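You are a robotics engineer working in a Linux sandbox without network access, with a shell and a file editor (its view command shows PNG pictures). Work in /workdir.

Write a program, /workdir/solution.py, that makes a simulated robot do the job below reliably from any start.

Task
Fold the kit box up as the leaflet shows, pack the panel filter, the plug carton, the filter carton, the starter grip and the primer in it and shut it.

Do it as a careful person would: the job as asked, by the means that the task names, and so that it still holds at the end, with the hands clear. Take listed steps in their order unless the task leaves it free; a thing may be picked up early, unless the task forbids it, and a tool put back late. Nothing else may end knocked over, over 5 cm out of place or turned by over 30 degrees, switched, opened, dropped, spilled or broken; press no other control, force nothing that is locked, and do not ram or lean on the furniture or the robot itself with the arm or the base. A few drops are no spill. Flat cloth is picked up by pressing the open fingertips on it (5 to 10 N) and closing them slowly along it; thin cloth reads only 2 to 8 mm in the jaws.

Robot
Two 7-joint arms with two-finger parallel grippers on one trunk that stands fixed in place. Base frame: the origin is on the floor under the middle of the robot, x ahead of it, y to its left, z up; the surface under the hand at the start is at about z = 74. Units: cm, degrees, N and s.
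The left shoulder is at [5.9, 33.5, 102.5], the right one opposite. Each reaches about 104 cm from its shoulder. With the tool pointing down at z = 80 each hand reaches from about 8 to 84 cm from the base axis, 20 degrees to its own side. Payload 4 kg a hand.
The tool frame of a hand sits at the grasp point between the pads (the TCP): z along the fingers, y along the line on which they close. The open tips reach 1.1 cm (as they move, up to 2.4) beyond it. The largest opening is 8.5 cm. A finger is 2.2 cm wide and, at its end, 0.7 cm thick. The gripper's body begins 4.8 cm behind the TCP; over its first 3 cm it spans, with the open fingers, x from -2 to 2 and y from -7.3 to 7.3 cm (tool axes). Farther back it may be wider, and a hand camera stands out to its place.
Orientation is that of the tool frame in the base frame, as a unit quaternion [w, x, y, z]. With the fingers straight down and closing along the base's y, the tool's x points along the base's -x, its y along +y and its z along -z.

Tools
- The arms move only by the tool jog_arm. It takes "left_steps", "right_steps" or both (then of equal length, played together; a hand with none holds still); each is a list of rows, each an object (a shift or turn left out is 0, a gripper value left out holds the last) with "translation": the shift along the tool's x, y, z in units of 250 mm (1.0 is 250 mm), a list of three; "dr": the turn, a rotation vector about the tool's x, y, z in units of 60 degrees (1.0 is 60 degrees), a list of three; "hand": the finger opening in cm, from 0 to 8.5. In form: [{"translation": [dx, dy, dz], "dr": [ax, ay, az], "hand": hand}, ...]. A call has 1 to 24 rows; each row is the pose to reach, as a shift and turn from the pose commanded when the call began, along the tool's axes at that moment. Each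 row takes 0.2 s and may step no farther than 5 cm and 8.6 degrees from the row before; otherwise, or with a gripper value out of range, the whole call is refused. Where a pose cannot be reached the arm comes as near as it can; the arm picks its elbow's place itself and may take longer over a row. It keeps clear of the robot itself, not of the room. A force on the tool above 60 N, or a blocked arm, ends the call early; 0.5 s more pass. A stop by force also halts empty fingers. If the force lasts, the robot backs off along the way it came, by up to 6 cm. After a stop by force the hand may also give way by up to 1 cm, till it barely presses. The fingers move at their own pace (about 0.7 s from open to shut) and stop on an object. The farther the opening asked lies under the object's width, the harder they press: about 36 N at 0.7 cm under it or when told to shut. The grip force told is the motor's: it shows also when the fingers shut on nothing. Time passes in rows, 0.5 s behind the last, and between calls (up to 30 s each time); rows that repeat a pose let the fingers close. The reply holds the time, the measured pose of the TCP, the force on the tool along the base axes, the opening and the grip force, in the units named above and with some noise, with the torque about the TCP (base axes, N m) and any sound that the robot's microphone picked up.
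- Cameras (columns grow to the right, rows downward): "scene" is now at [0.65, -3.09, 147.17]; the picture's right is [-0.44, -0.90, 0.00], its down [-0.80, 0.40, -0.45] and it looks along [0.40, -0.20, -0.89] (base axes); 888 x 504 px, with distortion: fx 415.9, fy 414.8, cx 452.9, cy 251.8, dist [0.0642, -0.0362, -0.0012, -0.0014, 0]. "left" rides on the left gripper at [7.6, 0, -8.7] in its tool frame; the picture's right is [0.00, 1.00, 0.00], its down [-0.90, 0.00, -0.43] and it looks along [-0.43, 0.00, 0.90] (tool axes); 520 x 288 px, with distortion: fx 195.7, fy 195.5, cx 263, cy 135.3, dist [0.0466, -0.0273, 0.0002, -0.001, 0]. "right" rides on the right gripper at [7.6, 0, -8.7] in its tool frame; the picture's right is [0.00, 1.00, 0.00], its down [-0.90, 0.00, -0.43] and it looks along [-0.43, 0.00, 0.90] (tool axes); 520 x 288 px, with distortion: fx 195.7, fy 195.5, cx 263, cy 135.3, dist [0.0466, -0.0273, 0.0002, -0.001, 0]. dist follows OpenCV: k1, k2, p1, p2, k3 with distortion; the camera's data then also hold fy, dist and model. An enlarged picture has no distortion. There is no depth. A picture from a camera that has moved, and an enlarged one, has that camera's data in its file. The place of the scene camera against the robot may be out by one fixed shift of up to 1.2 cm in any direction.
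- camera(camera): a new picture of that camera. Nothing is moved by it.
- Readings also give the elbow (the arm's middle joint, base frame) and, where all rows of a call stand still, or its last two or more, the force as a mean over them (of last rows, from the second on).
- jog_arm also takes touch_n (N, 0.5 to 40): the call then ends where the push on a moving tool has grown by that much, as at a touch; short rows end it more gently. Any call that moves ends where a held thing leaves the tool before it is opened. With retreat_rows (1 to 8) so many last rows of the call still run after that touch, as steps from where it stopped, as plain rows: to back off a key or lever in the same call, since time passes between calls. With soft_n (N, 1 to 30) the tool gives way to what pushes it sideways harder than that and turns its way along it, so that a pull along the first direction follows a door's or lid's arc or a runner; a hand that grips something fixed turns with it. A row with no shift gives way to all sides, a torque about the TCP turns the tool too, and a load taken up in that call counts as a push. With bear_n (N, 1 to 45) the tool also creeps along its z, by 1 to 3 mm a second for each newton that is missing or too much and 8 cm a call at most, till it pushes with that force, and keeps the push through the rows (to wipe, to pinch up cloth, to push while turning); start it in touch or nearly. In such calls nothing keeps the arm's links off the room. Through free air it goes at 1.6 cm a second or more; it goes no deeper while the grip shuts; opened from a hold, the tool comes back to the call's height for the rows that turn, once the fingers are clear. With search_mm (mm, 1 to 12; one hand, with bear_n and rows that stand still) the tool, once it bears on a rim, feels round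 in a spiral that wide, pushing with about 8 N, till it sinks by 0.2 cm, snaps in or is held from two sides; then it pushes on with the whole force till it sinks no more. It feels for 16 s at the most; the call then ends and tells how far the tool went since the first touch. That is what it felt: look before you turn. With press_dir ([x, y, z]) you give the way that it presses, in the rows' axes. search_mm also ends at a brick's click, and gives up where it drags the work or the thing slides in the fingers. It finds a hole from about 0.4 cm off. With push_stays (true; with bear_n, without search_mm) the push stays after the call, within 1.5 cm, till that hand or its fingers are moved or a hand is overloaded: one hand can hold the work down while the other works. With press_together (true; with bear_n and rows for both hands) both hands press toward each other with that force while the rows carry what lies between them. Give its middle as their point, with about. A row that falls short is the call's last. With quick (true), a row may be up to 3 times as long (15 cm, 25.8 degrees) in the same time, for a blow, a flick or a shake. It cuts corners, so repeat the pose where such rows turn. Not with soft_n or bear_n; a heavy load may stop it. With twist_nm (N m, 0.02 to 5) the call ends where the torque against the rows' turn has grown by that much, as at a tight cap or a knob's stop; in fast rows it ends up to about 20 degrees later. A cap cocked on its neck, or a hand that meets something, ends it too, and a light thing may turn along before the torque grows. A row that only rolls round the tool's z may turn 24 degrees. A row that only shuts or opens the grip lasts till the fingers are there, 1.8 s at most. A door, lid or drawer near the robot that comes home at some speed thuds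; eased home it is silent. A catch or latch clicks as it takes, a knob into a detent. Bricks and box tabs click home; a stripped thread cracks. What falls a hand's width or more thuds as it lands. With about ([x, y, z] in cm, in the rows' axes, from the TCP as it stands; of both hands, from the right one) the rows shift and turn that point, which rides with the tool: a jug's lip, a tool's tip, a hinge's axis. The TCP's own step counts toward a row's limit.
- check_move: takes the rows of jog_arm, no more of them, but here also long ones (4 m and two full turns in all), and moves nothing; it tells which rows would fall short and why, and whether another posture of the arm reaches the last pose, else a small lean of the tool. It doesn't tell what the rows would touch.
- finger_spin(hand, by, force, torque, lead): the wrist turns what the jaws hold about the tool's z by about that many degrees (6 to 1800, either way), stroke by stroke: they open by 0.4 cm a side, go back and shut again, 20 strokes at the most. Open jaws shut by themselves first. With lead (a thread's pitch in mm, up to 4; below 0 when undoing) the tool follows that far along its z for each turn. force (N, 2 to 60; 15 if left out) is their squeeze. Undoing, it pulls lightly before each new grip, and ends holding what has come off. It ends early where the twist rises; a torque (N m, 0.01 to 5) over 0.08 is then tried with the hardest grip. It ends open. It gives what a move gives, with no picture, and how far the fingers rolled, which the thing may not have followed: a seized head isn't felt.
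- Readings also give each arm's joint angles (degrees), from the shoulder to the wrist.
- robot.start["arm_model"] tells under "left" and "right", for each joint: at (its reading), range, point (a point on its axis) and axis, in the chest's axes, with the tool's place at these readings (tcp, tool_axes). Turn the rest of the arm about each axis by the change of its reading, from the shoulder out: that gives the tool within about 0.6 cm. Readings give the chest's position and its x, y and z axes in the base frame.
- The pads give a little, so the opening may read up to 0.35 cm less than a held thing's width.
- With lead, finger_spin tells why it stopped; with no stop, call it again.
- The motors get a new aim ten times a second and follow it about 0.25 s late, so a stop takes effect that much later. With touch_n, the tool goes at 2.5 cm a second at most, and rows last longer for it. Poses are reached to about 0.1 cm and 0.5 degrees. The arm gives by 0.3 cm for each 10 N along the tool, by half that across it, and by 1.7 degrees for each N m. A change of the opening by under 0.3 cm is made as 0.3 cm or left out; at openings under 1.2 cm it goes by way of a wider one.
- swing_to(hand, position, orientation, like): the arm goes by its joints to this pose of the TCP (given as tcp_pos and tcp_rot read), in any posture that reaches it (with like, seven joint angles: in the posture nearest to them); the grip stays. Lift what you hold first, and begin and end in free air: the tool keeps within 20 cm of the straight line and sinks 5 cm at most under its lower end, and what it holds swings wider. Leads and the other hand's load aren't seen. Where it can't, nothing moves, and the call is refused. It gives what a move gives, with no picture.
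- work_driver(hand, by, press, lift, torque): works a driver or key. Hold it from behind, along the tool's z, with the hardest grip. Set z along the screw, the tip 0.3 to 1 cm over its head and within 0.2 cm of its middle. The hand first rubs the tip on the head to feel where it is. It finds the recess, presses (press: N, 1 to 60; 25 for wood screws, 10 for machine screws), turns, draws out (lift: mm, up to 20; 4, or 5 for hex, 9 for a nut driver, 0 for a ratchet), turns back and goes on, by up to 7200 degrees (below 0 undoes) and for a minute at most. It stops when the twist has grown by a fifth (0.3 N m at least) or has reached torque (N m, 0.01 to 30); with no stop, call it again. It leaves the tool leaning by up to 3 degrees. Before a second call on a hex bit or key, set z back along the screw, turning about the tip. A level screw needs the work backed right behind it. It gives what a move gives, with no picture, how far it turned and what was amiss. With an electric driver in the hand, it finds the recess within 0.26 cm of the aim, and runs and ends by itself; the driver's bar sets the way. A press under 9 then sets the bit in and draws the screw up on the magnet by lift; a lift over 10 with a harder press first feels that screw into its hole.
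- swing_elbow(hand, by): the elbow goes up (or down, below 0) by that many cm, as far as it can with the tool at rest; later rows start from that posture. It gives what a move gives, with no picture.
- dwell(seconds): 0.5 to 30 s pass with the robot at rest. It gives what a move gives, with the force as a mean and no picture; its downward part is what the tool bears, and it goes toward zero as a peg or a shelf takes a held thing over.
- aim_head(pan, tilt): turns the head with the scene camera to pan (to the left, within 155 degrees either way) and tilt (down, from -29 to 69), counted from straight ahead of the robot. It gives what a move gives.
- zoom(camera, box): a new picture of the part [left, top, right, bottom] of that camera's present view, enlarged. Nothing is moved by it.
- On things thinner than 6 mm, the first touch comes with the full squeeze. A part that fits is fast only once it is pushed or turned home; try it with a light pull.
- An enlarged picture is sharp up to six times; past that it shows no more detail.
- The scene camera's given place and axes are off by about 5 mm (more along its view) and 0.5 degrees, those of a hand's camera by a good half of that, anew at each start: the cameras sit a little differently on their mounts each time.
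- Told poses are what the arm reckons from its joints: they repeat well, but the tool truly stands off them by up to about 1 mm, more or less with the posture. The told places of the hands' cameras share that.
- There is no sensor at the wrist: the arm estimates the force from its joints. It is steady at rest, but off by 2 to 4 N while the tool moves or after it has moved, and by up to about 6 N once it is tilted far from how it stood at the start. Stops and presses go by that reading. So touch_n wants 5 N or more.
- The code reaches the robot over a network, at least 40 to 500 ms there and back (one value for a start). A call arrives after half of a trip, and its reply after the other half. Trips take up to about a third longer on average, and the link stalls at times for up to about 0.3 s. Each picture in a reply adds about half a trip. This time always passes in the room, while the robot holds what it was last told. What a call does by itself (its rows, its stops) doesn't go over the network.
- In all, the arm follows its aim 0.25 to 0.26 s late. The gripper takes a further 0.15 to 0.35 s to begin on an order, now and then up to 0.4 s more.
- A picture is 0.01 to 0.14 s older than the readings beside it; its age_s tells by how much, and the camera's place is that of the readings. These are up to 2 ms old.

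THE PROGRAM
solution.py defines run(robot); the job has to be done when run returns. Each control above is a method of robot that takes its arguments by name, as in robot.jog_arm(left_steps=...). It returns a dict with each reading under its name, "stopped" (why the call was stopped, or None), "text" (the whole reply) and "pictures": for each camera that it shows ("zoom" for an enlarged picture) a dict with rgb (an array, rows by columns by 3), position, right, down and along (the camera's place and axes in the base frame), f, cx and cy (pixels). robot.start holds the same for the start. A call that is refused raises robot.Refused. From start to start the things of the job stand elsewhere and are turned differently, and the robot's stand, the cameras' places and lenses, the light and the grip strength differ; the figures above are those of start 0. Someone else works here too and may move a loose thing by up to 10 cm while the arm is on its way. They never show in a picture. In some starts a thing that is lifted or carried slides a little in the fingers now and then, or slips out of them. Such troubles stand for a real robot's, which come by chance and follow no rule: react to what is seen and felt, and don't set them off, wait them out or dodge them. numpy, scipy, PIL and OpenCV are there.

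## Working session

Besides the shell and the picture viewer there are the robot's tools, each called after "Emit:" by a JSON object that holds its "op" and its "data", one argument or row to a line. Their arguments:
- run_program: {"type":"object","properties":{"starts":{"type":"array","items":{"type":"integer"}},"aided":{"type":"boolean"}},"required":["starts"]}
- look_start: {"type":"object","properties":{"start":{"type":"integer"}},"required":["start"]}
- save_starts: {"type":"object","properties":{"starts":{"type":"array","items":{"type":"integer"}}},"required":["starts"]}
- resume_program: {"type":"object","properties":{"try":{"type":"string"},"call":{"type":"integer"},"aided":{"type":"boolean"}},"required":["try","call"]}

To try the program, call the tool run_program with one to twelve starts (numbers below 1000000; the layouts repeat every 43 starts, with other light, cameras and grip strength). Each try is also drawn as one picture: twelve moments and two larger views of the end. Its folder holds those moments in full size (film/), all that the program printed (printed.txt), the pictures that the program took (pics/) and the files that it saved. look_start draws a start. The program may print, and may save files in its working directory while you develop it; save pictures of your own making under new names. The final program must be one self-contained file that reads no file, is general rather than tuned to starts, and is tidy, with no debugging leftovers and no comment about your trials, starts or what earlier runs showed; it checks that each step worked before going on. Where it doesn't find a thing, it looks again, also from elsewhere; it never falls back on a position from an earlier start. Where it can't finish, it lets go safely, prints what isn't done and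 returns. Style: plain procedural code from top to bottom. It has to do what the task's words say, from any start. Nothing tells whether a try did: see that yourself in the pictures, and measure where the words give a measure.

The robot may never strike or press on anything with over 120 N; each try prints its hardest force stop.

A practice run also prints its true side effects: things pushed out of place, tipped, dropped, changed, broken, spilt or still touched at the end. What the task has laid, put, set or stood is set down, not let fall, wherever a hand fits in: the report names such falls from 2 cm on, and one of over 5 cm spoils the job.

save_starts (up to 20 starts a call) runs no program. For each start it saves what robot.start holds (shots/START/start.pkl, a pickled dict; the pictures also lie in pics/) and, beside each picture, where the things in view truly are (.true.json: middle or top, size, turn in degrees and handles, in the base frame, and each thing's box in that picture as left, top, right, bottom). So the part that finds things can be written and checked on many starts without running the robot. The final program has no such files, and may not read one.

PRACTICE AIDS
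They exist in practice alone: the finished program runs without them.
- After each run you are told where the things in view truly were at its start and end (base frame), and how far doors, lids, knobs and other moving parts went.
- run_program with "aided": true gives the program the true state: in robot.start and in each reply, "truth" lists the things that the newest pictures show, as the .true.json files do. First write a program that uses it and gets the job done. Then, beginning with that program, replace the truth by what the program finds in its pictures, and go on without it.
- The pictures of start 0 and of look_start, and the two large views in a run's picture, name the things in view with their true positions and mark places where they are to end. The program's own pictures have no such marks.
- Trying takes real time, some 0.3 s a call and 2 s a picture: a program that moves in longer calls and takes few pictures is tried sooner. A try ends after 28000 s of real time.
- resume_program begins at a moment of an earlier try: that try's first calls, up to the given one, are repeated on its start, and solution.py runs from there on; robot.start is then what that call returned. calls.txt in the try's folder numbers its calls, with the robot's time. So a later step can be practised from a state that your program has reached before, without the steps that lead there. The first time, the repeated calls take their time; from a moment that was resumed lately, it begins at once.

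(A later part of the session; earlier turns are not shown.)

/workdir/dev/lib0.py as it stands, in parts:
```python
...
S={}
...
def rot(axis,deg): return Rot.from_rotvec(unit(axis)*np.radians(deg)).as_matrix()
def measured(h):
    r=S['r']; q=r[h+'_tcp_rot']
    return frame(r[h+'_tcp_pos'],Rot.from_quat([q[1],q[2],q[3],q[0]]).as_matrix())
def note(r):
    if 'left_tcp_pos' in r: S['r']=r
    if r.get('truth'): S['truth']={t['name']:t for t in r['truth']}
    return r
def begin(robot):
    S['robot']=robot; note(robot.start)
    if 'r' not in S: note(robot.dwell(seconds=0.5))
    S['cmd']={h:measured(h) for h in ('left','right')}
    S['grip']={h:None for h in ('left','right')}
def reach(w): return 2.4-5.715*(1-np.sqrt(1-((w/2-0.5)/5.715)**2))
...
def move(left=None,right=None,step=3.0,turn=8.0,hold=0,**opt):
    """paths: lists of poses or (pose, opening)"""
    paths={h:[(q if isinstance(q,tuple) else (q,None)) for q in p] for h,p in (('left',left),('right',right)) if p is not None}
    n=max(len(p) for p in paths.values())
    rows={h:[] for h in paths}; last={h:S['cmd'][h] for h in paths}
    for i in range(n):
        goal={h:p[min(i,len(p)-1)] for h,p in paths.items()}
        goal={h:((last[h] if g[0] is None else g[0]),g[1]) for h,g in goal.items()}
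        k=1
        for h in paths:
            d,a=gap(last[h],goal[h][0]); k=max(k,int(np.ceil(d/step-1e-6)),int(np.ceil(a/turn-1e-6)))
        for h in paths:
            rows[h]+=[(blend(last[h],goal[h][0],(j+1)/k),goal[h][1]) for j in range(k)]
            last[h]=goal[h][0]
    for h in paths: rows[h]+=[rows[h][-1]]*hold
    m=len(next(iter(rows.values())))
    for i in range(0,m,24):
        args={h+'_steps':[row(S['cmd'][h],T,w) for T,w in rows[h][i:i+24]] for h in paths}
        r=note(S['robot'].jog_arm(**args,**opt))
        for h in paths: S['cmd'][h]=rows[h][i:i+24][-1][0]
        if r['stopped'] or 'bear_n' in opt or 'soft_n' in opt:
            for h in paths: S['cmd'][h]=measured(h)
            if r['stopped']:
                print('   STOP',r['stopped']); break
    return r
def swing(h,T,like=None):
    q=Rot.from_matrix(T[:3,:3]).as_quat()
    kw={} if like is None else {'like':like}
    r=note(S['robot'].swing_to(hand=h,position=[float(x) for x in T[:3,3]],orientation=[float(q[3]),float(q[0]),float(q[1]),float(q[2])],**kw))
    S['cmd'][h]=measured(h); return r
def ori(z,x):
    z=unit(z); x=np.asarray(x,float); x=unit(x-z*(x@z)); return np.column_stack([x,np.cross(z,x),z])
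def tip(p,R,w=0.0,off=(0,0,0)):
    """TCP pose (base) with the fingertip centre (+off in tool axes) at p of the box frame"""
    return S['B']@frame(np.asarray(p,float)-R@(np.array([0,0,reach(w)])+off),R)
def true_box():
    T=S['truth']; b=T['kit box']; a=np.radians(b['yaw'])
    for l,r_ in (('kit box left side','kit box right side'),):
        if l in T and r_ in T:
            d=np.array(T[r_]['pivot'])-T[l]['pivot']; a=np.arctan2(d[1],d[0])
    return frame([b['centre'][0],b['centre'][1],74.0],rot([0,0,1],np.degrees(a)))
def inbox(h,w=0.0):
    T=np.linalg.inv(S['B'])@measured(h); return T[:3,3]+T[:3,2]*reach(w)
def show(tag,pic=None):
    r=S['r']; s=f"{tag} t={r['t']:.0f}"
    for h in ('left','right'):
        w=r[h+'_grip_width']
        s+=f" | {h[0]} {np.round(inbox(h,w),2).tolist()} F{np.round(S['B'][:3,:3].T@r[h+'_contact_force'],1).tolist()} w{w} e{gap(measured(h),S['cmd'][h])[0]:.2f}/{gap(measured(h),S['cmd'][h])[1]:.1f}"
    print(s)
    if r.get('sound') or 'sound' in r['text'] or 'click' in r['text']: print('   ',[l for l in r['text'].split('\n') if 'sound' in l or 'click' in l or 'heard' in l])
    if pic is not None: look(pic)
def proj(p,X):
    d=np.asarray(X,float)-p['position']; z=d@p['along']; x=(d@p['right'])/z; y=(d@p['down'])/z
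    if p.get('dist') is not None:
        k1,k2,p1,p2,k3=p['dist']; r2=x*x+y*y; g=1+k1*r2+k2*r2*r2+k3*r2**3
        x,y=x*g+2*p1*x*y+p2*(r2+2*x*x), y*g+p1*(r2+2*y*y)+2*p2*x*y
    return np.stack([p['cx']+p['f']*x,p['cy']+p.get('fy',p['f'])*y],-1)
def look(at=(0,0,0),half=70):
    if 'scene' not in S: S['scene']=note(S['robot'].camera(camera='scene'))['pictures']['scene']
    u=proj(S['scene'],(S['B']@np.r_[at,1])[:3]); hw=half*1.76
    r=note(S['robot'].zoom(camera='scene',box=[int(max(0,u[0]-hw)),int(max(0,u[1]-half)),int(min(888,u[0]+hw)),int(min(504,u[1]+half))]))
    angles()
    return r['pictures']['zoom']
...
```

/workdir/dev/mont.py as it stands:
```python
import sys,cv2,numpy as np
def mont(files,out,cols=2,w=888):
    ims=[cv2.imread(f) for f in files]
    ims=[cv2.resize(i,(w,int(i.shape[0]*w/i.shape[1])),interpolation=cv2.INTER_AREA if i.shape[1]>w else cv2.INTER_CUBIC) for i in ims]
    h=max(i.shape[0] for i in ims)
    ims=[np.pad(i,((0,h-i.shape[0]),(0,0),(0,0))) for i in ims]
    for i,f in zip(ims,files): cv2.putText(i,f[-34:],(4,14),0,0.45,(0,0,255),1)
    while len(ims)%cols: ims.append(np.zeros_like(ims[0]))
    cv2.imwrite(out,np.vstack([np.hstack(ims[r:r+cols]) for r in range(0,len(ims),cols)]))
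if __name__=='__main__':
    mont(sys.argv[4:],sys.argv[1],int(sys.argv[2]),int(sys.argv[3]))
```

```bash
cd /workdir; head -c 2200 runs/003_start6/printed.txt; ls runs/003_start6/pics; python3 dev/mont.py tmp/m1.png 2 760 $(ls runs/003_start6/pics/*zoom.png | sed -n '1p;2p;4p;6p')
```

```text
above t=4 | l [-2.98, -0.05, 6.02] F[-1.3, 0.7, -0.4] w0.0 e0.06/0.1 | r [17.95, -0.03, 8.03] F[-1.1, 0.6, -1.3] w0.0 e0.06/0.3
low t=6 | l [-2.99, -0.04, 6.04] F[-1.3, 0.6, -0.3] w0.0 e0.06/0.2 | r [16.92, -0.09, 0.99] F[-0.3, 0.7, -0.6] w0.0 e0.11/0.4
   STOP stopped in row 8 (right hand): the force on the tool changed by as much as was asked; the commanded pose now lies on the row's line, as far along as the tool got
touch t=8 | l [-2.99, -0.04, 6.03] F[-1.3, 0.7, -0.2] w0.0 e0.05/0.1 | r [17.04, -0.02, -0.01] F[0.4, -0.7, -0.7] w0.0 e0.00/0.0
t: 8.1
left_tcp_pos: [52.56, 4.37, 82.09]
left_tcp_rot: [-0.009, 0.036, 0.965, -0.259]
left_contact_force: [0.8, 1.2, -0.2]
left_moment: [-0.05, 0.08, 0.05]
left_grip_width: 0.0
left_finger_force: 33.6
left_joint angles: [-15.8, 59.1, -56.4, 94.7, 28.5, 36.8, 143.8]
left_elbow: [40.18, 43.59, 124.6]
right_tcp_pos: [51.05, -16.79, 76.37]
right_tcp_rot: [-0.002, 0.035, 0.999, 0.0]
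right_contact_force: [-0.7, -0.4, -0.7]
right_moment: [-0.11, -0.21, 0.14]
right_grip_width: 0.0
right_finger_force: 33.3
right_joint angles: [-3.6, 51.4, -38.0, 98.4, 42.1, 45.6, 121.2]
right_elbow: [38.5, -35.69, 129.12]
right joints allow a turn about the tool's z of: [360.0, -70.0]
chest position: [0.01, -0.0, 102.48]
chest axes: [[1.0, 0.0, 0.0], [0.0, 1.0, 0.0], [0.0, 0.0, 1.0]]
head pan, tilt: [0.0, 55.0]
stopped in row 8 (right hand): the force on the tool changed by as much as was asked; the commanded pose now lies on the row's line, as far along as the tool got
still t=9 | l [-2.99, -0.04, 6.03] F[-1.3, 0.7, -0.2] w0.0 e0.05/0.1 | r [17.02, -0.02, -0.01] F[0.3, -0.5, -1.0] w0.0 e0.01/0.1
up t=10 | l [-2.99, -0.04, 6.03] F[-1.1, 0.6, -0.2] w0.0 e0.05/0.1 | r [16.89, -0.02, 0.99] F[-1.4, -0.4, -1.3] w0.0 e0.11/0.6
l low t=11 | l [-2.94, -0.01, 1.22] F[-0.2, 0.1, 1.2] w0.0 e0.06/0.2 | r [16.91, 0.0, 0.98] F[-1.4, -0.5, -1.3] w0.0 e0.09/0.5
bear t=13 | l [-2.41, 0.06, 0.42] F[-5.3, -1.5, 9.0] w0.0 e0.00/0.0 | r [16.91, -0.01, 0.99] F[-1.4, -0.4, -1.4] w0.0 e0.09/0.5
    >  box[0.19, 0.11, 0.1] yaw -94.0 tilt 0
t: 12.9
left_tcp_pos: [52.61, 3.79, 76.48]
left_tcp_rot: [-0.007, 0.035, 0.965, -0.259]
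left_contact_force: [-1.1, 5.4, 9.0]
left_m000_left.json
000_left.png
000_right.json
000_right.png
000_scene.json
000_scene.png
011_scene.json
011_scene.png
012_zoom.json
012_zoom.png
019_zoom.json
019_zoom.png
021_zoom.json
021_zoom.png
023_zoom.json
023_zoom.png
026_zoom.json
026_zoom.png
028_zoom.json
028_zoom.png
```

View /workdir/tmp/m1.png

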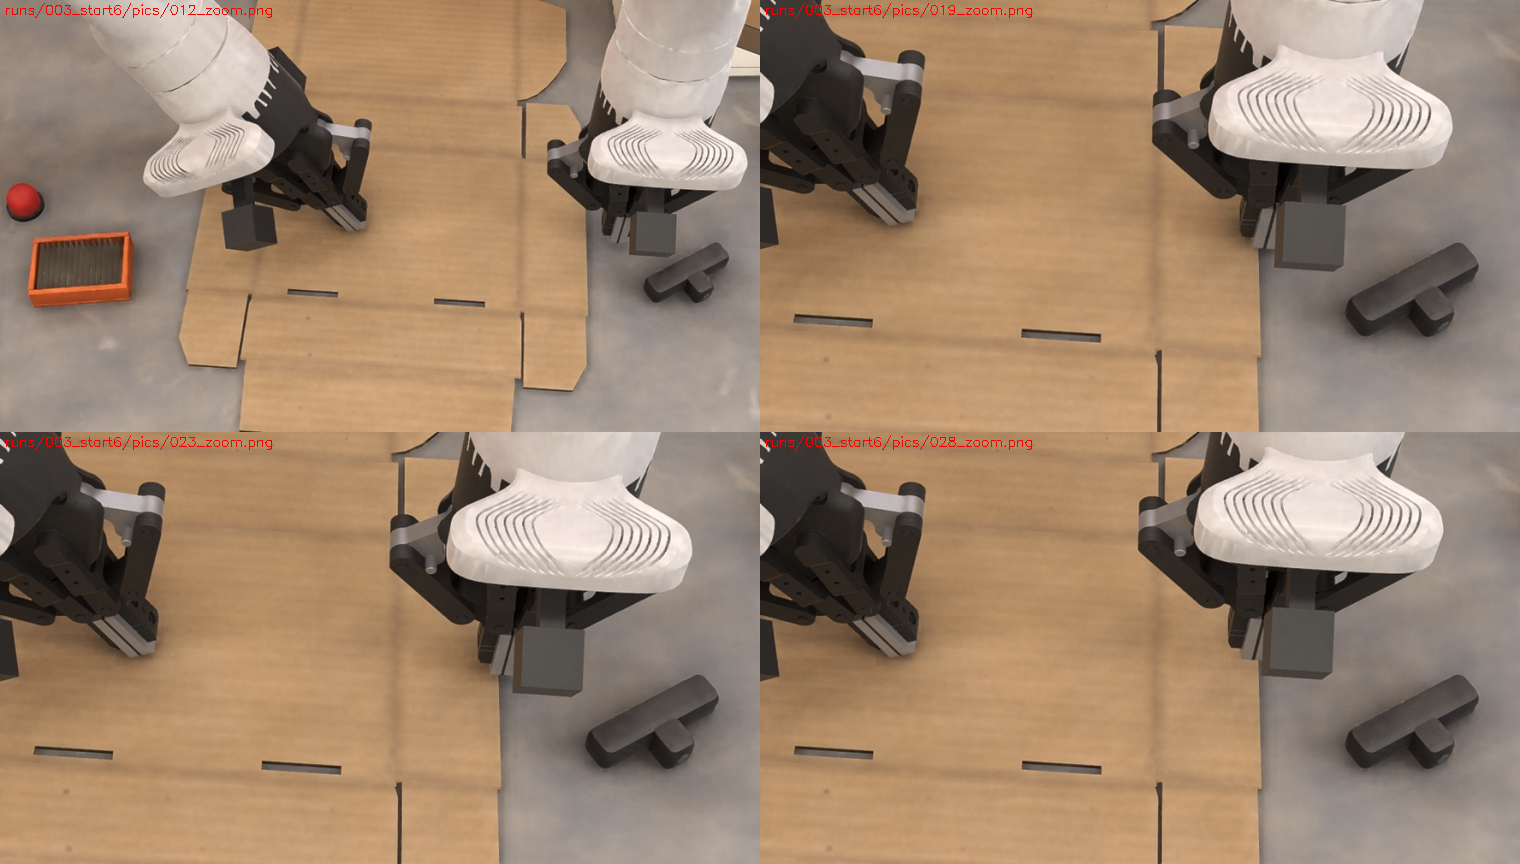

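```bash
cd /workdir; cat > dev/e1.py <<'E'
def run(robot):
    begin(robot); S['B']=true_box()
    robot.aim_head(pan=0,tilt=55)
    RL=ori([0.5,0,-0.866],[0,-1,0]); t=np.radians(8); RR=ori([-np.sin(t),0,-np.cos(t)],[0,-1,0])
    W=8.5
    o=np.array([0,-W/2,0]) if RR[0,1]<0 else np.array([0,W/2,0])
    f=lambda x,z,R=RR: tip([x,0,z],R,W,o)
    move(left=[(tip([-6,0,6],RL),0)],right=[(f(16,8),W)],hold=2); show('above')
    u=proj(note(robot.camera(camera='left'))['pictures']['left'],measured('right')[:3,3]); print(u)
    move(left=[tip([-6,0,1.2],RL)],right=[f(15.6,1)]); show('low')
    r=move(right=[f(15.6,-1)],touch_n=5,step=0.2); show('touch')
    z0=(np.linalg.inv(S['B'])@measured('right')@np.r_[o+[0,0,reach(W)],1])[2]; print('z0',z0)
    r=move(left=[tip([-6,0,0.1],RL)],step=0.3,hold=2); show('press')
    for x in (14.8,14.6,14.4,14.3):
        r=move(right=[f(x,z0+0.03)],hold=2); show('push')
    look((10,0,0),45)
    for a in (5,10,20,30,45):
        r=move(right=[f(14.3-4.9*(1-np.cos(np.radians(a))),z0+4.9*np.sin(np.radians(a))*0.8)],hold=2,step=0.2); show('lift')
        look((10,0,0),45)
    move(right=[f(17,3),f(17,8)]); show('rel',(10,0,0))
    move(left=[tip([-6,0,10],RL)])
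    # close-up of the right fingers from the left camera
    R2=ori([0,0,-1],[-1,0,0]); 
    move(right=[(tip([8,0,14],R2,3),3)],left=[(tip([-6,0,16],ori([1,0,-0.3],[0,0,1])),8.5)],hold=2); show('cu')
    p=note(robot.camera(camera='left'))['pictures']['left']; u=proj(p,(measured('right')@[0,0,0.5,1])[:3]); print(u)
    robot.zoom(camera='left',box=[int(u[0]-52),int(u[1]-29),int(u[0]+52),int(u[1]+29)])
E
./mk e1
```

```text
(no output)
```

Emit:
{"op": "run_program", "data": {
  "starts": [6],
  "aided": true
}}

```text
start 6: the program ran to its end; ended at 34 s after 28 calls; force stops 0; side effects: none; picture: runs/004_start6/film.png
truly, at the start (base frame, cm): kit box middle [52.3, 0.2, 74.1], turned -94.0 degrees; panel filter middle [47.8, 22.6, 75.0], turned 95.0 degrees; kit box inside top [52.5, 0.2, 74.3], turned -94.0 degrees; plug carton middle [40.5, 37.8, 75.1], turned 4.0 degrees; filter carton middle [60.1, -32.9, 75.1], turned 4.0 degrees; starter grip middle [47.1, -21.7, 74.9], turned -60.0 degrees; primer middle [54.0, 28.0, 75.1], turned 152.0 degrees; kit box right side middle [51.4, -11.9, 74.1], turned to 0.0 degrees (shut 90.0, open 0.0); kit box right front ear middle [41.7, -11.1, 74.1], turned to -0.0 degrees (shut 90.0, open 0.0); kit box left front ear middle [43.5, 13.0, 74.1], turned to -0.0 degrees (shut 90.0, open 0.0); kit box right back ear middle [61.0, -12.6, 74.1], turned to 0.0 degrees (shut 90.0, open 0.0); kit box left side middle [53.2, 12.3, 74.1], turned to 0.0 degrees (shut 90.0, open 0.0); kit box left back ear middle [62.7, 11.6, 74.1], turned to 0.0 degrees (shut 90.0, open 0.0); kit box right lid wing middle [70.5, -12.2, 74.1], turned to 0.0 degrees (shut 90.0, open 0.0); kit box front wall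 middle [42.7, 0.9, 74.1], turned to -0.0 degrees (shut 90.0, open 0.0); kit box back wall middle [61.9, -0.5, 74.1], turned to -0.0 degrees (shut 90.0, open 0.0)
truly, at the end (base frame, cm): kit box middle [52.3, 0.2, 74.2], turned -94.0 degrees; panel filter middle [47.8, 22.6, 75.0], turned 95.0 degrees; kit box inside top [52.5, 0.2, 74.3], turned -94.0 degrees; plug carton middle [40.5, 37.8, 75.1], turned 4.0 degrees; filter carton middle [60.1, -32.9, 75.1], turned 4.0 degrees; starter grip middle [47.1, -21.7, 74.9], turned -60.0 degrees; primer middle [54.0, 28.0, 75.1], turned 152.0 degrees; kit box right side middle [51.4, -11.9, 74.1], turned to -0.0 degrees (shut 90.0, open 0.0); kit box left side middle [53.2, 12.3, 74.2], turned to 0.0 degrees (shut 90.0, open 0.0); kit box right back ear middle [61.0, -12.6, 74.2], turned to 0.0 degrees (shut 90.0, open 0.0); kit box right front ear middle [41.7, -11.2, 74.2], turned to 0.0 degrees (shut 90.0, open 0.0); kit box left back ear middle [62.8, 11.5, 74.2], turned to 0.0 degrees (shut 90.0, open 0.0); kit box left front ear middle [43.5, 13.0, 74.2], turned to -0.0 degrees (shut 90.0, open 0.0); kit box front wall middle [42.7, 0.9, 74.2], turned to 0.0 degrees (shut 90.0, open 0.0); kit box back wall middle [61.9, -0.5, 74.2], turned to 0.0 degrees (shut 90.0, open 0.0); kit box wall top middle [39.9, 1.1, 74.2], turned to -0.0 degrees (shut 90.0, open 0.0)
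truly, parts that move: kit box right side turns from 90 (shut) to 0 (open) degrees: 0 at the start, 0 to 0 on the way, -0 at the end; kit box right front ear turns from 90 (shut) to 0 (open) degrees: -0 at the start, -0 to -0 on the way, 0 at the end; kit box left front ear turns from 90 (shut) to 0 (open) degrees: -0 at the start, -0 to -0 on the way, -0 at the end; kit box right back ear turns from 90 (shut) to 0 (open) degrees: 0 at the start, 0 to 0 on the way, 0 at the end; kit box left side turns from 90 (shut) to 0 (open) degrees: 0 at the start, 0 to 0 on the way, 0 at the end; kit box left back ear turns from 90 (shut) to 0 (open) degrees: 0 at the start, 0 to 0 on the way, 0 at the end; kit box right lid wing turns from 90 (shut) to 0 (open) degrees: 0 at the start, 0 to 0 on the way, 0 at the end; kit box front wall turns from 90 (shut) to 0 (open) degrees: -0 at the start, -0 to -0 on the way, 0 at the end
above t=4 | l [-5.92, 0.0, 5.95] F[-2.5, 0.9, -0.4] w0.0 e0.09/0.1 | r [11.8, -0.03, 8.62] F[-1.5, 0.7, -1.8] w8.51 e0.04/0.2
[ 76.75795472 131.20671211]
low t=6 | l [-5.89, -0.07, 1.18] F[-1.1, 0.5, 1.3] w0.0 e0.13/0.1 | r [11.4, -0.05, 1.56] F[0.2, 0.3, -0.5] w8.51 e0.06/0.1
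   STOP stopped in row 7 (right hand): the force on the tool changed by as much as was asked; the commanded pose now lies on the row's line, as far along as the tool got
touch t=8 | l [-5.91, -0.06, 1.22] F[-1.1, 0.4, 1.2] w0.0 e0.10/0.1 | r [11.32, -0.01, 0.74] F[0.0, -0.3, 0.5] w8.51 e0.00/0.0
z0 0.14659628112352163
press t=10 | l [-5.92, -0.01, 0.44] F[-2.4, -1.8, 6.9] w0.0 e0.35/0.3 | r [11.35, -0.01, 0.74] F[0.4, 0.0, 0.2] w8.51 e0.03/0.0
push t=11 | l [-5.92, -0.01, 0.44] F[-2.4, -1.8, 7.0] w0.0 e0.35/0.3 | r [10.62, -0.05, 0.73] F[-1.9, -0.8, -0.9] w8.51 e0.07/0.1
push t=12 | l [-5.92, -0.01, 0.44] F[-2.2, -1.8, 6.9] w0.0 e0.35/0.3 | r [10.5, -0.07, 0.76] F[-1.8, -0.9, -1.0] w8.51 e0.13/0.1
push t=14 | l [-5.92, -0.0, 0.44] F[-2.4, -1.7, 7.0] w0.0 e0.35/0.3 | r [10.3, 0.03, 0.8] F[-0.2, -0.9, -1.4] w8.51 e0.11/0.1
push t=15 | l [-5.92, -0.0, 0.44] F[-2.3, -1.7, 6.9] w0.0 e0.35/0.3 | r [10.26, 0.02, 0.81] F[0.6, -0.9, -0.3] w8.51 e0.17/0.1
    >  box[0.0, 0.0, 0.1] yaw -94.0 tilt 0
lift t=17 | l [-5.92, -0.0, 0.44] F[-2.4, -1.6, 6.9] w0.0 e0.35/0.3 | r [10.19, -0.03, 1.05] F[-0.2, -0.9, -2.2] w8.51 e0.13/0.1
    >  box[0.0, 0.0, 0.1] yaw -94.0 tilt 0
lift t=19 | l [-5.92, -0.0, 0.44] F[-2.2, -1.7, 7.0] w0.0 e0.35/0.3 | r [10.05, -0.06, 1.43] F[-1.0, 0.3, -3.3] w8.51 e0.07/0.1
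    >  box[0.0, 0.0, 0.1] yaw -94.0 tilt 0
lift t=21 | l [-5.91, -0.0, 0.44] F[-2.3, -1.6, 7.0] w0.0 e0.35/0.3 | r [9.86, -0.01, 2.09] F[-0.3, -0.4, -2.2] w8.51 e0.06/0.1
    >  box[0.0, 0.0, 0.1] yaw -94.0 tilt 0
lift t=24 | l [-5.91, -0.0, 0.44] F[-2.2, -1.6, 7.0] w0.0 e0.35/0.3 | r [9.54, 0.0, 2.7] F[-0.8, 3.0, -2.0] w8.51 e0.10/0.1
    >  box[0.0, 0.0, 0.1] yaw -94.0 tilt 0
lift t=26 | l [-5.91, 0.01, 0.44] F[-2.2, -1.6, 6.9] w0.0 e0.35/0.3 | r [8.71, -0.02, 3.51] F[-1.8, -0.3, -0.8] w8.51 e0.05/0.1
    >  box[0.0, 0.0, 0.1] yaw -94.0 tilt 0
rel t=28 | l [-5.91, 0.01, 0.44] F[-2.1, -1.5, 7.0] w0.0 e0.35/0.3 | r [12.88, -0.02, 8.67] F[-0.8, -0.9, -0.6] w8.51 e0.11/0.2
    >  box[0.0, 0.0, 0.1] yaw -94.0 tilt 0
cu t=34 | l [-7.25, -0.04, 16.42] F[-2.6, 0.5, 0.4] w8.47 e0.07/0.3 | r [8.08, -0.05, 13.98] F[-1.0, 0.8, -2.8] w3.0 e0.10/0.3
[262.89216573  77.82152   ]
```

```bash
cd /workdir; python3 dev/mont.py tmp/m1.png 2 800 $(ls runs/004_start6/pics/*zoom.png | sed -n '1p;$p')
```

```text
(no output)
```

View /workdir/tmp/m1.png

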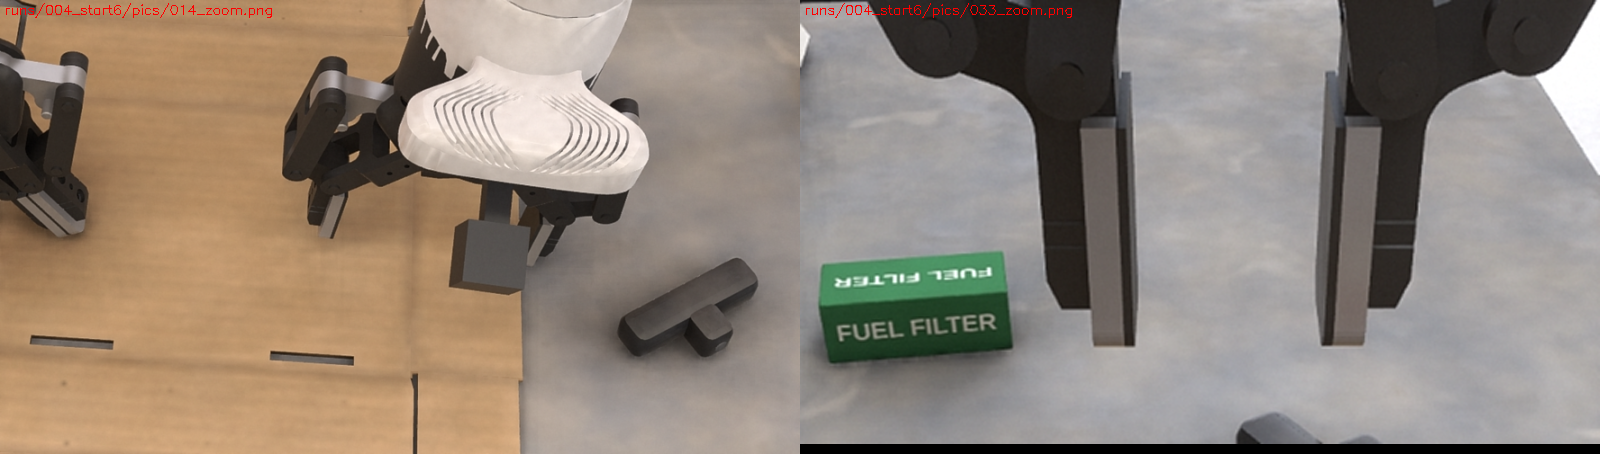

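```bash
cd /workdir; cat > dev/e1.py <<'E'
def run(robot):
    begin(robot); S['B']=true_box()
    robot.aim_head(pan=0,tilt=55)
    RL=ori([0.5,0,-0.866],[0,-1,0])
    move(left=[(tip([-6,0,6],RL),0)],right=[(tip([22,8,5],ori([0,0,-1],[0,-1,0])),0)],hold=2)
    def st(tag):
        r=S['r']; print(tag,np.round(inbox('right',r['right_grip_width']),2).tolist(),np.round(S['B'][:3,:3].T@r['right_contact_force'],1).tolist(),np.round((np.linalg.inv(S['B'])@measured('right'))[:3,2],3).tolist())
    for ax in ([0,1,0],[1,0,0]):
        for a in (0,10,20,30,45):
            R=rot(ax,a)@ori([0,0,-1],[0,-1,0])
            e=(0.7 if ax[1] else 1.1)*np.sin(np.radians(a))
            move(right=[tip([22,8,1.5],R)])
            move(right=[tip([22,8,e-0.4],R)],step=0.3,hold=2); st(f'{ax} {a} box-model {e:.2f}')
            move(right=[tip([22,8,1.5],R)])
    move(left=[tip([-6,0,1.2],RL)],right=[tip([16,0,3],ori([0,0,-1],[0,-1,0]))])
    move(left=[tip([-6,0,-0.2],RL)],step=0.3,hold=2); show('press')
    for R,x0 in ((ori([0,0,-1],[0,-1,0]),15.25),(ori([0,0,-1],[1,0,0]),15.65)):
        move(right=[tip([x0+0.4,0,3],R),tip([x0+0.4,0,1],R)])
        move(right=[tip([x0+0.4,0,-0.15],R)],step=0.3,hold=2); st('down')
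        for d in (0.1,-0.1,-0.3,-0.5,-0.7,-0.9):
            move(right=[tip([x0+d,0,-0.15],R)],step=0.1,hold=2); st(f'push {x0+d:.2f}')
        look((10,0,0),45)
        for a in (10,20,30):
            r=move(right=[tip([x0-0.9-4.9*(1-np.cos(np.radians(a))),0,4.9*np.sin(np.radians(a))*0.8],R)],hold=2,step=0.2); st('lift')
        look((10,0,0),45)
        move(right=[tip([x0+1,0,3],R)])
E
./mk e1
```

```text
(no output)
```

Emit:
{"op": "run_program", "data": {
  "starts": [6],
  "aided": true
}}

```text
start 6: the program ran to its end; ended at 97 s after 63 calls; force stops 0; side effects: kit box is still touched; picture: runs/005_start6/film.png
truly, at the start (base frame, cm): kit box middle [52.3, 0.2, 74.1], turned -94.0 degrees; panel filter middle [47.8, 22.6, 75.0], turned 95.0 degrees; kit box inside top [52.5, 0.2, 74.3], turned -94.0 degrees; plug carton middle [40.5, 37.8, 75.1], turned 4.0 degrees; filter carton middle [60.1, -32.9, 75.1], turned 4.0 degrees; starter grip middle [47.1, -21.7, 74.9], turned -60.0 degrees; primer middle [54.0, 28.0, 75.1], turned 152.0 degrees; kit box right side middle [51.4, -11.9, 74.1], turned to 0.0 degrees (shut 90.0, open 0.0); kit box right front ear middle [41.7, -11.1, 74.1], turned to -0.0 degrees (shut 90.0, open 0.0); kit box left front ear middle [43.5, 13.0, 74.1], turned to -0.0 degrees (shut 90.0, open 0.0); kit box right back ear middle [61.0, -12.6, 74.1], turned to 0.0 degrees (shut 90.0, open 0.0); kit box left side middle [53.2, 12.3, 74.1], turned to 0.0 degrees (shut 90.0, open 0.0); kit box left back ear middle [62.7, 11.6, 74.1], turned to 0.0 degrees (shut 90.0, open 0.0); kit box right lid wing middle [70.5, -12.2, 74.1], turned to 0.0 degrees (shut 90.0, open 0.0); kit box front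 wall middle [42.7, 0.9, 74.1], turned to -0.0 degrees (shut 90.0, open 0.0); kit box back wall middle [61.9, -0.5, 74.1], turned to -0.0 degrees (shut 90.0, open 0.0)
truly, at the end (base frame, cm): kit box middle [52.4, 0.4, 74.1], turned -95.0 degrees; panel filter middle [47.8, 22.6, 75.0], turned 95.0 degrees; kit box inside top [52.6, 0.4, 74.3], turned -95.0 degrees; plug carton middle [40.5, 37.8, 75.1], turned 4.0 degrees; filter carton middle [60.2, -32.9, 75.1], turned 4.0 degrees; starter grip middle [47.1, -21.7, 74.9], turned -60.0 degrees; primer middle [54.0, 28.0, 75.1], turned 152.0 degrees; kit box left side middle [53.4, 12.5, 74.2], turned to 0.6 degrees (shut 90.0, open 0.0); kit box right side middle [51.4, -11.7, 74.4], turned to 4.7 degrees (shut 90.0, open 0.0); kit box left back ear middle [62.9, 11.7, 74.2], turned to 0.0 degrees (shut 90.0, open 0.0); kit box left front ear middle [43.6, 13.2, 74.2], turned to 0.0 degrees (shut 90.0, open 0.0); kit box front wall middle [42.8, 1.2, 74.2], turned to 0.0 degrees (shut 90.0, open 0.0); kit box back wall middle [62.0, -0.4, 74.1], turned to 0.0 degrees (shut 90.0, open 0.0); kit box right back ear middle [61.0, -12.4, 74.4], turned to 0.0 degrees (shut 90.0, open 0.0); kit box right front ear middle [41.7, -10.9, 74.4], turned to 0.0 degrees (shut 90.0, open 0.0); kit box wall top middle [40.0, 1.4, 74.2], turned to -0.0 degrees (shut 90.0, open 0.0)
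truly, parts that move: kit box right side turns from 90 (shut) to 0 (open) degrees: 0 at the start, 0 to 21.3 on the way, 4.7 at the end; kit box right front ear turns from 90 (shut) to 0 (open) degrees: -0 at the start, -0 to -0 on the way, 0 at the end; kit box left front ear turns from 90 (shut) to 0 (open) degrees: -0 at the start, -0 to -0 on the way, 0 at the end; kit box right back ear turns from 90 (shut) to 0 (open) degrees: 0 at the start, 0 to 0 on the way, 0 at the end; kit box left side turns from 90 (shut) to 0 (open) degrees: 0 at the start, 0 to 0.6 on the way, 0.6 at the end; kit box left back ear turns from 90 (shut) to 0 (open) degrees: 0 at the start, 0 to 0 on the way, 0 at the end; kit box right lid wing turns from 90 (shut) to 0 (open) degrees: 0 at the start, 0 to 0 on the way, 0 at the end; kit box front wall turns from 90 (shut) to 0 (open) degrees: -0 at the start, -0 to -0 on the way, 0 at the end
9, 6.1] [0.004, -0.002, -1.0]
[0, 1, 0] 10 box-model 0.12 [22.0, 7.98, 0.06] [0.7, -2.1, 4.3] [-0.173, 0.001, -0.985]
[0, 1, 0] 20 box-model 0.24 [22.02, 7.99, 0.12] [-0.4, -2.8, 5.1] [-0.339, -0.001, -0.941]
[0, 1, 0] 30 box-model 0.35 [21.96, 7.91, 0.23] [0.5, -1.8, 2.4] [-0.502, -0.002, -0.865]
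[0, 1, 0] 45 box-model 0.49 [22.0, 8.01, 0.42] [-1.3, -1.1, 5.2] [-0.694, 0.006, -0.72]
[1, 0, 0] 0 box-model 0.00 [22.01, 8.02, -0.01] [-0.1, -3.8, 6.1] [-0.002, -0.0, -1.0]
[1, 0, 0] 10 box-model 0.19 [21.97, 7.99, 0.2] [1.6, -2.2, 7.1] [0.0, 0.171, -0.985]
[1, 0, 0] 20 box-model 0.38 [22.02, 7.96, 0.37] [0.9, -2.5, 5.9] [0.002, 0.343, -0.939]
[1, 0, 0] 30 box-model 0.55 [22.02, 8.03, 0.51] [-0.3, -4.4, 5.4] [0.002, 0.501, -0.866]
[1, 0, 0] 45 box-model 0.78 [21.96, 7.96, 0.76] [-0.2, -2.8, 5.8] [-0.004, 0.709, -0.705]
press t=55 | l [-6.0, 0.04, 0.38] F[-3.2, -1.6, 11.6] w0.0 e0.58/0.3 | r [16.01, -0.01, 3.02] F[0.5, 0.6, -1.9] w0.0 e0.02/0.1
down [15.63, -0.05, 0.0] [-0.1, -2.2, 3.4] [0.002, -0.002, -1.0]
push 15.35 [15.54, -0.01, -0.02] [2.1, 0.4, 3.1] [0.006, 0.0, -1.0]
push 15.15 [15.38, -0.0, 0.01] [1.8, -0.1, 3.0] [0.006, 0.0, -1.0]
push 14.95 [15.15, 0.02, -0.02] [4.1, -0.1, 3.6] [0.006, 0.0, -1.0]
push 14.75 [15.13, 0.03, -0.02] [6.5, -0.4, 4.2] [0.008, 0.0, -1.0]
push 14.55 [15.1, 0.04, 0.0] [9.5, -0.8, 4.8] [0.012, 0.0, -1.0]
push 14.35 [15.06, 0.05, 0.0] [10.6, -0.8, 4.9] [0.014, 0.0, -1.0]
    >  box[-0.01, 0.1, 0.1] yaw -94.0 tilt 0
lift [14.85, 0.02, 0.5] [6.1, -0.2, -3.3] [0.014, -0.002, -1.0]
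lift [14.7, -0.01, 1.11] [7.7, -0.1, -3.7] [0.016, -0.001, -1.0]
lift [14.4, -0.01, 1.77] [9.1, 0.8, -3.6] [0.018, -0.003, -1.0]
    > rs=21 ls=1 box[-0.31, 0.08, 0.1] yaw -95.0 tilt 0
down [16.07, -0.05, 1.82] [-1.4, -0.7, -0.9] [0.003, -0.0, -1.0]
push 15.75 [15.84, -0.04, 1.84] [-0.7, -0.6, -2.5] [0.001, 0.001, -1.0]
push 15.55 [15.58, 0.03, 1.85] [-1.6, 1.4, -1.8] [0.001, 0.001, -1.0]
push 15.35 [15.41, 0.07, 1.83] [-1.5, -0.3, 0.6] [0.001, 0.001, -1.0]
push 15.15 [15.27, 0.15, 1.83] [-1.2, 0.1, 0.2] [0.003, -0.0, -1.0]
push 14.95 [15.05, 0.13, 1.84] [-1.5, 0.5, -0.9] [0.003, -0.0, -1.0]
push 14.75 [14.87, 0.13, 1.86] [-1.6, 0.1, -0.3] [0.001, 0.001, -1.0]
    > rs=5 ls=1 box[-0.21, 0.09, 0.1] yaw -95.0 tilt 0
lift [14.79, 0.23, 2.66] [-0.5, 1.2, -2.0] [0.001, 0.001, -1.0]
lift [14.54, 0.28, 3.3] [-0.3, 0.2, -1.4] [0.003, -0.0, -1.0]
lift [14.21, 0.29, 3.96] [-1.2, -1.0, -2.0] [0.001, 0.001, -1.0]
    > ls=1 rs=5 box[-0.21, 0.09, 0.1] yaw -95.0 tilt 0
```

```bash
cd /workdir; python3 - <<'E'
s=open('dev/lib0.py').read()
s=s.replace("""    if r.get('truth')""","""    if 'left_tcp_pos' in r:
        ex=[l for l in r['text'].split('\\n') if not l.startswith(('t:','left_','right_','chest','head pan')) and 'joints allow' not in l]
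        if ex: print('   TXT',' / '.join(ex)[:400])
    if r.get('truth')""")
s=s.replace("print('   STOP',r['stopped']); break","break")
s=s.replace("""    if r.get('sound') or 'sound' in r['text'] or 'click' in r['text']: print('   ',[l for l in r['text'].split('\\n') if 'sound' in l or 'click' in l or 'heard' in l])\n""","")
open('dev/lib0.py','w').write(s)
E
cat > dev/e1.py <<'E'
def run(robot):
    begin(robot); S['B']=true_box()
    robot.aim_head(pan=0,tilt=55)
    RL=ori([0.5,0,-0.866],[0,-1,0]); R=ori([0,0,-1],[1,0,0])
    def st(tag):
        r=S['r']; print(tag,np.round(inbox('right',r['right_grip_width']),2).tolist(),np.round(S['B'][:3,:3].T@r['right_contact_force'],1).tolist())
    move(left=[(tip([-6,0,6],RL),0)],right=[(tip([16,0,3],ori([0,0,-1],[0,-1,0])),0)],hold=2)
    move(right=[tip([16,0,3],R),tip([16,0,1],R)]); show('x'); print(S['r']['right_joint angles'])
    swing('right',tip([16,0,3],R)); S['cmd']['right']=tip([16,0,3],R)
    move(left=[tip([-6,0,1.2],RL),tip([-6,0,-0.3],RL)],right=[tip([16,0,1],R),tip([16,0,-0.15],R)],step=1,hold=2); show('press')
    def arc(a,push=0.6):
        t=np.radians(a)
        if a<=90: return tip([9.65+4.9*np.cos(t)+1.1+0.15*np.sin(t)-push*max(0,1-a/60),0,min(3.6,4.9*np.sin(t)*0.8-0.15)],R)
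        return tip([9.65+3.6*np.cos(t)+1.1+0.15*np.sin(t),0,0.15+3.6*np.sin(t)-0.15*np.cos(t)],R)
    move(right=[arc(0)],step=0.2,hold=1); st('push')
    move(right=[arc(a) for a in range(5,46,5)],step=0.3,hold=2); st('45'); look((10,0,0),45)
    move(right=[arc(45,-4)],hold=2); st('rel'); look((10,0,0),45)
    prev=15
    for top in (90,120,150,175):
        move(right=[tip([17,0,S['cmd']['right'][2,3]-76.4],R),tip([17,0,0.4],R)])
        move(right=[arc(a,0) for a in range(prev,top+1,5)],step=0.6,hold=2); st(top); look((10,0,0),45)
        move(right=[arc(a,0) for a in range(top,20,-5)]+[tip([17,0,1.5],R)],step=1,hold=2); st('rel'); look((10,0,0),45)
    robot.dwell(seconds=20); look((10,0,0),45)
E
./mk e1
```

```text
(no output)
```

Emit:
{"op": "run_program", "data": {
  "starts": [6],
  "aided": true
}}

```text
start 6: the program ran to its end; ended at 118 s after 38 calls; force stops 0; side effects: kit box is still touched; picture: runs/006_start6/film.png
truly, at the start (base frame, cm): kit box middle [52.3, 0.2, 74.1], turned -94.0 degrees; panel filter middle [47.8, 22.6, 75.0], turned 95.0 degrees; kit box inside top [52.5, 0.2, 74.3], turned -94.0 degrees; plug carton middle [40.5, 37.8, 75.1], turned 4.0 degrees; filter carton middle [60.1, -32.9, 75.1], turned 4.0 degrees; starter grip middle [47.1, -21.7, 74.9], turned -60.0 degrees; primer middle [54.0, 28.0, 75.1], turned 152.0 degrees; kit box right side middle [51.4, -11.9, 74.1], turned to 0.0 degrees (shut 90.0, open 0.0); kit box right front ear middle [41.7, -11.1, 74.1], turned to -0.0 degrees (shut 90.0, open 0.0); kit box left front ear middle [43.5, 13.0, 74.1], turned to -0.0 degrees (shut 90.0, open 0.0); kit box right back ear middle [61.0, -12.6, 74.1], turned to 0.0 degrees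 (shut 90.0, open 0.0); kit box left side middle [53.2, 12.3, 74.1], turned to 0.0 degrees (shut 90.0, open 0.0); kit box left back ear middle [62.7, 11.6, 74.1], turned to 0.0 degrees (shut 90.0, open 0.0); kit box right lid wing middle [70.5, -12.2, 74.1], turned to 0.0 degrees (shut 90.0, open 0.0); kit box front wall middle [42.7, 0.9, 74.1], turned to -0.0 degrees (shut 90.0, open 0.0); kit box back wall middle [61.9, -0.5, 74.1], turned to -0.0 degrees (shut 90.0, open 0.0)
truly, at the end (base frame, cm): kit box middle [54.2, -1.7, 74.1], turned -92.0 degrees; panel filter middle [47.8, 22.6, 75.0], turned 95.0 degrees; kit box inside top [54.3, -1.7, 74.3], turned -92.0 degrees; plug carton middle [40.5, 37.8, 75.1], turned 4.0 degrees; filter carton middle [60.1, -32.9, 75.1], turned 4.0 degrees; starter grip middle [47.1, -21.7, 74.9], turned -60.0 degrees; primer middle [54.0, 28.0, 75.1], turned 152.0 degrees; kit box left side middle [54.6, 10.4, 74.2], turned to 0.0 degrees (shut 90.0, open 0.0); kit box right side middle [53.7, -13.8, 74.2], turned to -0.0 degrees (shut 90.0, open 0.0); kit box right front ear middle [44.0, -13.4, 74.2], turned to 0.0 degrees (shut 90.0, open 0.0); kit box left front ear middle [44.9, 10.8, 74.2], turned to 0.0 degrees (shut 90.0, open 0.0); kit box left back ear middle [64.2, 10.1, 74.2], turned to 0.0 degrees (shut 90.0, open 0.0); kit box front wall middle [44.5, -1.3, 74.2], turned to 0.0 degrees (shut 90.0, open 0.0); kit box right back ear middle [63.3, -14.1, 74.2], turned to 0.0 degrees (shut 90.0, open 0.0); kit box wall top middle [41.8, -1.2, 74.2], turned to -0.0 degrees (shut 90.0, open 0.0); kit box back wall middle [63.8, -2.0, 74.1], turned to 0.0 degrees (shut 90.0, open 0.0)
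truly, parts that move: kit box right side turns from 90 (shut) to 0 (open) degrees: 0 at the start, 0 to 0 on the way, -0 at the end; kit box right front ear turns from 90 (shut) to 0 (open) degrees: -0 at the start, -0 to -0 on the way, 0 at the end; kit box left front ear turns from 90 (shut) to 0 (open) degrees: -0 at the start, -0 to -0 on the way, 0 at the end; kit box right back ear turns from 90 (shut) to 0 (open) degrees: 0 at the start, 0 to 0 on the way, 0 at the end; kit box left side turns from 90 (shut) to 0 (open) degrees: 0 at the start, 0 to 0 on the way, 0 at the end; kit box left back ear turns from 90 (shut) to 0 (open) degrees: 0 at the start, 0 to 0 on the way, 0 at the end; kit box right lid wing turns from 90 (shut) to 0 (open) degrees: 0 at the start, 0 to 0 on the way, 0 at the end; kit box front wall turns from 90 (shut) to 0 (open) degrees: -0 at the start, -0 to -0 on the way, 0 at the end
   TXT right hand out of reach, approached as far as the arm can: row 12 (row 12: joint 7 at its end (1 is at the shoulder); short by 0.0 cm and 10.0 degrees)
x t=8 | l [-5.97, -0.07, 6.0] F[-2.0, 0.4, -0.3] w0.0 e0.08/0.3 | r [15.99, 0.01, 2.98] F[-1.2, -0.1, -0.6] w0.0 e1.98/9.8
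[-15.0, 93.7, -106.9, 96.1, 91.7, 107.2, 175.6]
press t=27 | l [-5.98, -0.01, 0.37] F[-3.9, -2.8, 12.8] w0.0 e0.66/0.5 | r [15.99, 0.02, 0.28] F[1.1, -1.4, 6.2] w0.0 e0.43/0.2
push [15.3, 0.09, 0.27] [3.8, -0.5, 7.8]
45 [14.16, 0.03, 2.65] [-0.9, -0.6, -1.9]
    >  box[1.66, 1.93, 0.1] yaw -92.0 tilt 0
rel [15.35, -0.07, 2.65] [-1.3, 1.3, -1.7]
    >  box[1.66, 1.93, 0.1] yaw -92.0 tilt 0
90 [10.89, -0.02, 3.61] [-0.0, 1.6, -1.1]
    >  box[1.66, 1.93, 0.1] yaw -92.0 tilt 0
rel [16.98, -0.05, 1.47] [-1.7, -0.3, -2.3]
    >  box[1.66, 1.93, 0.1] yaw -92.0 tilt 0
120 [9.11, -0.04, 3.37] [-1.3, -0.9, -0.9]
    >  box[1.66, 1.93, 0.1] yaw -92.0 tilt 0
rel [16.99, -0.04, 1.52] [-1.9, -1.8, -1.3]
    >  box[1.66, 1.93, 0.1] yaw -92.0 tilt 0
150 [7.68, -0.01, 2.09] [-1.3, -2.0, -2.1]
    >  box[1.66, 1.93, 0.1] yaw -92.0 tilt 0
rel [16.99, -0.0, 1.48] [-2.7, -0.4, -1.5]
    >  box[1.66, 2.03, 0.1] yaw -92.0 tilt 0
175 [7.17, -0.04, 0.62] [-2.0, 0.4, -0.7]
    >  box[1.66, 2.03, 0.1] yaw -92.0 tilt 0
rel [17.03, -0.02, 1.52] [-1.5, -0.4, -1.5]
    >  box[1.66, 2.03, 0.1] yaw -92.0 tilt 0
    >  box[1.76, 2.03, 0.1] yaw -92.0 tilt 0
```

```bash
cd /workdir; cat > dev/e1.py <<'E'
def run(robot):
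    begin(robot); S['B']=true_box()
    robot.aim_head(pan=0,tilt=55)
    RL=ori([0.5,0,-0.866],[0,-1,0]); R=ori([0,0,-1],[1,0,0])
    def st(tag):
        r=S['r']; print(tag,np.round(inbox('right',r['right_grip_width']),2).tolist(),np.round(S['B'][:3,:3].T@r['right_contact_force'],1).tolist())
    move(right=[(tip([16,0,22],ori([0,0,-1],x)),0) for x in ([0,-1,0],[-1,0,0],[0,1,0],[1,0,0])])
    move(left=[(tip([-6,0,6],RL),0)],right=[(tip([16,0,5],R),0)],hold=2); look(); S['B']=true_box()
    move(left=[tip([-6,0,1.2],RL),tip([-6,0,-0.3],RL)],right=[tip([16,0,1],R),tip([16,0,-0.15],R)],step=1,hold=2); show('press'); print(S['r']['right_joint angles'])
    def arc(a,push=0.7):
        t=np.radians(a)
        if a<=90: return tip([9.65+4.9*np.cos(t)+1.1+0.15*np.sin(t)-push*max(0,1-a/60),0,min(3.6,4.9*np.sin(t)*0.8-0.15)],R)
        return tip([9.65+3.6*np.cos(t)+1.1+0.15*np.sin(t),0,0.15+3.6*np.sin(t)-0.15*np.cos(t)],R)
    move(right=[arc(0)],step=0.2,hold=1); st('push')
    move(right=[arc(a) for a in range(5,46,5)],step=0.3,hold=2); st('45'); look((10,0,0),45)
    move(right=[arc(45,-9)],hold=2); st('rel'); look((10,0,0),45)
    prev=15
    for top in (90,120,150,175):
        move(right=[tip([17,0,S['cmd']['right'][2,3]-76.4],R),tip([17,0,0.4],R)])
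        move(right=[arc(a,0) for a in range(prev,top+1,5)],step=0.6,hold=2); st(top); look((10,0,0),45)
        move(right=[arc(a,0) for a in range(top,20,-5)]+[tip([17,0,1.5],R)],step=1,hold=2); st('rel'); look((10,0,0),45)
    robot.dwell(seconds=20); look((10,0,0),45)
E
./mk e1
```

```text
(no output)
```

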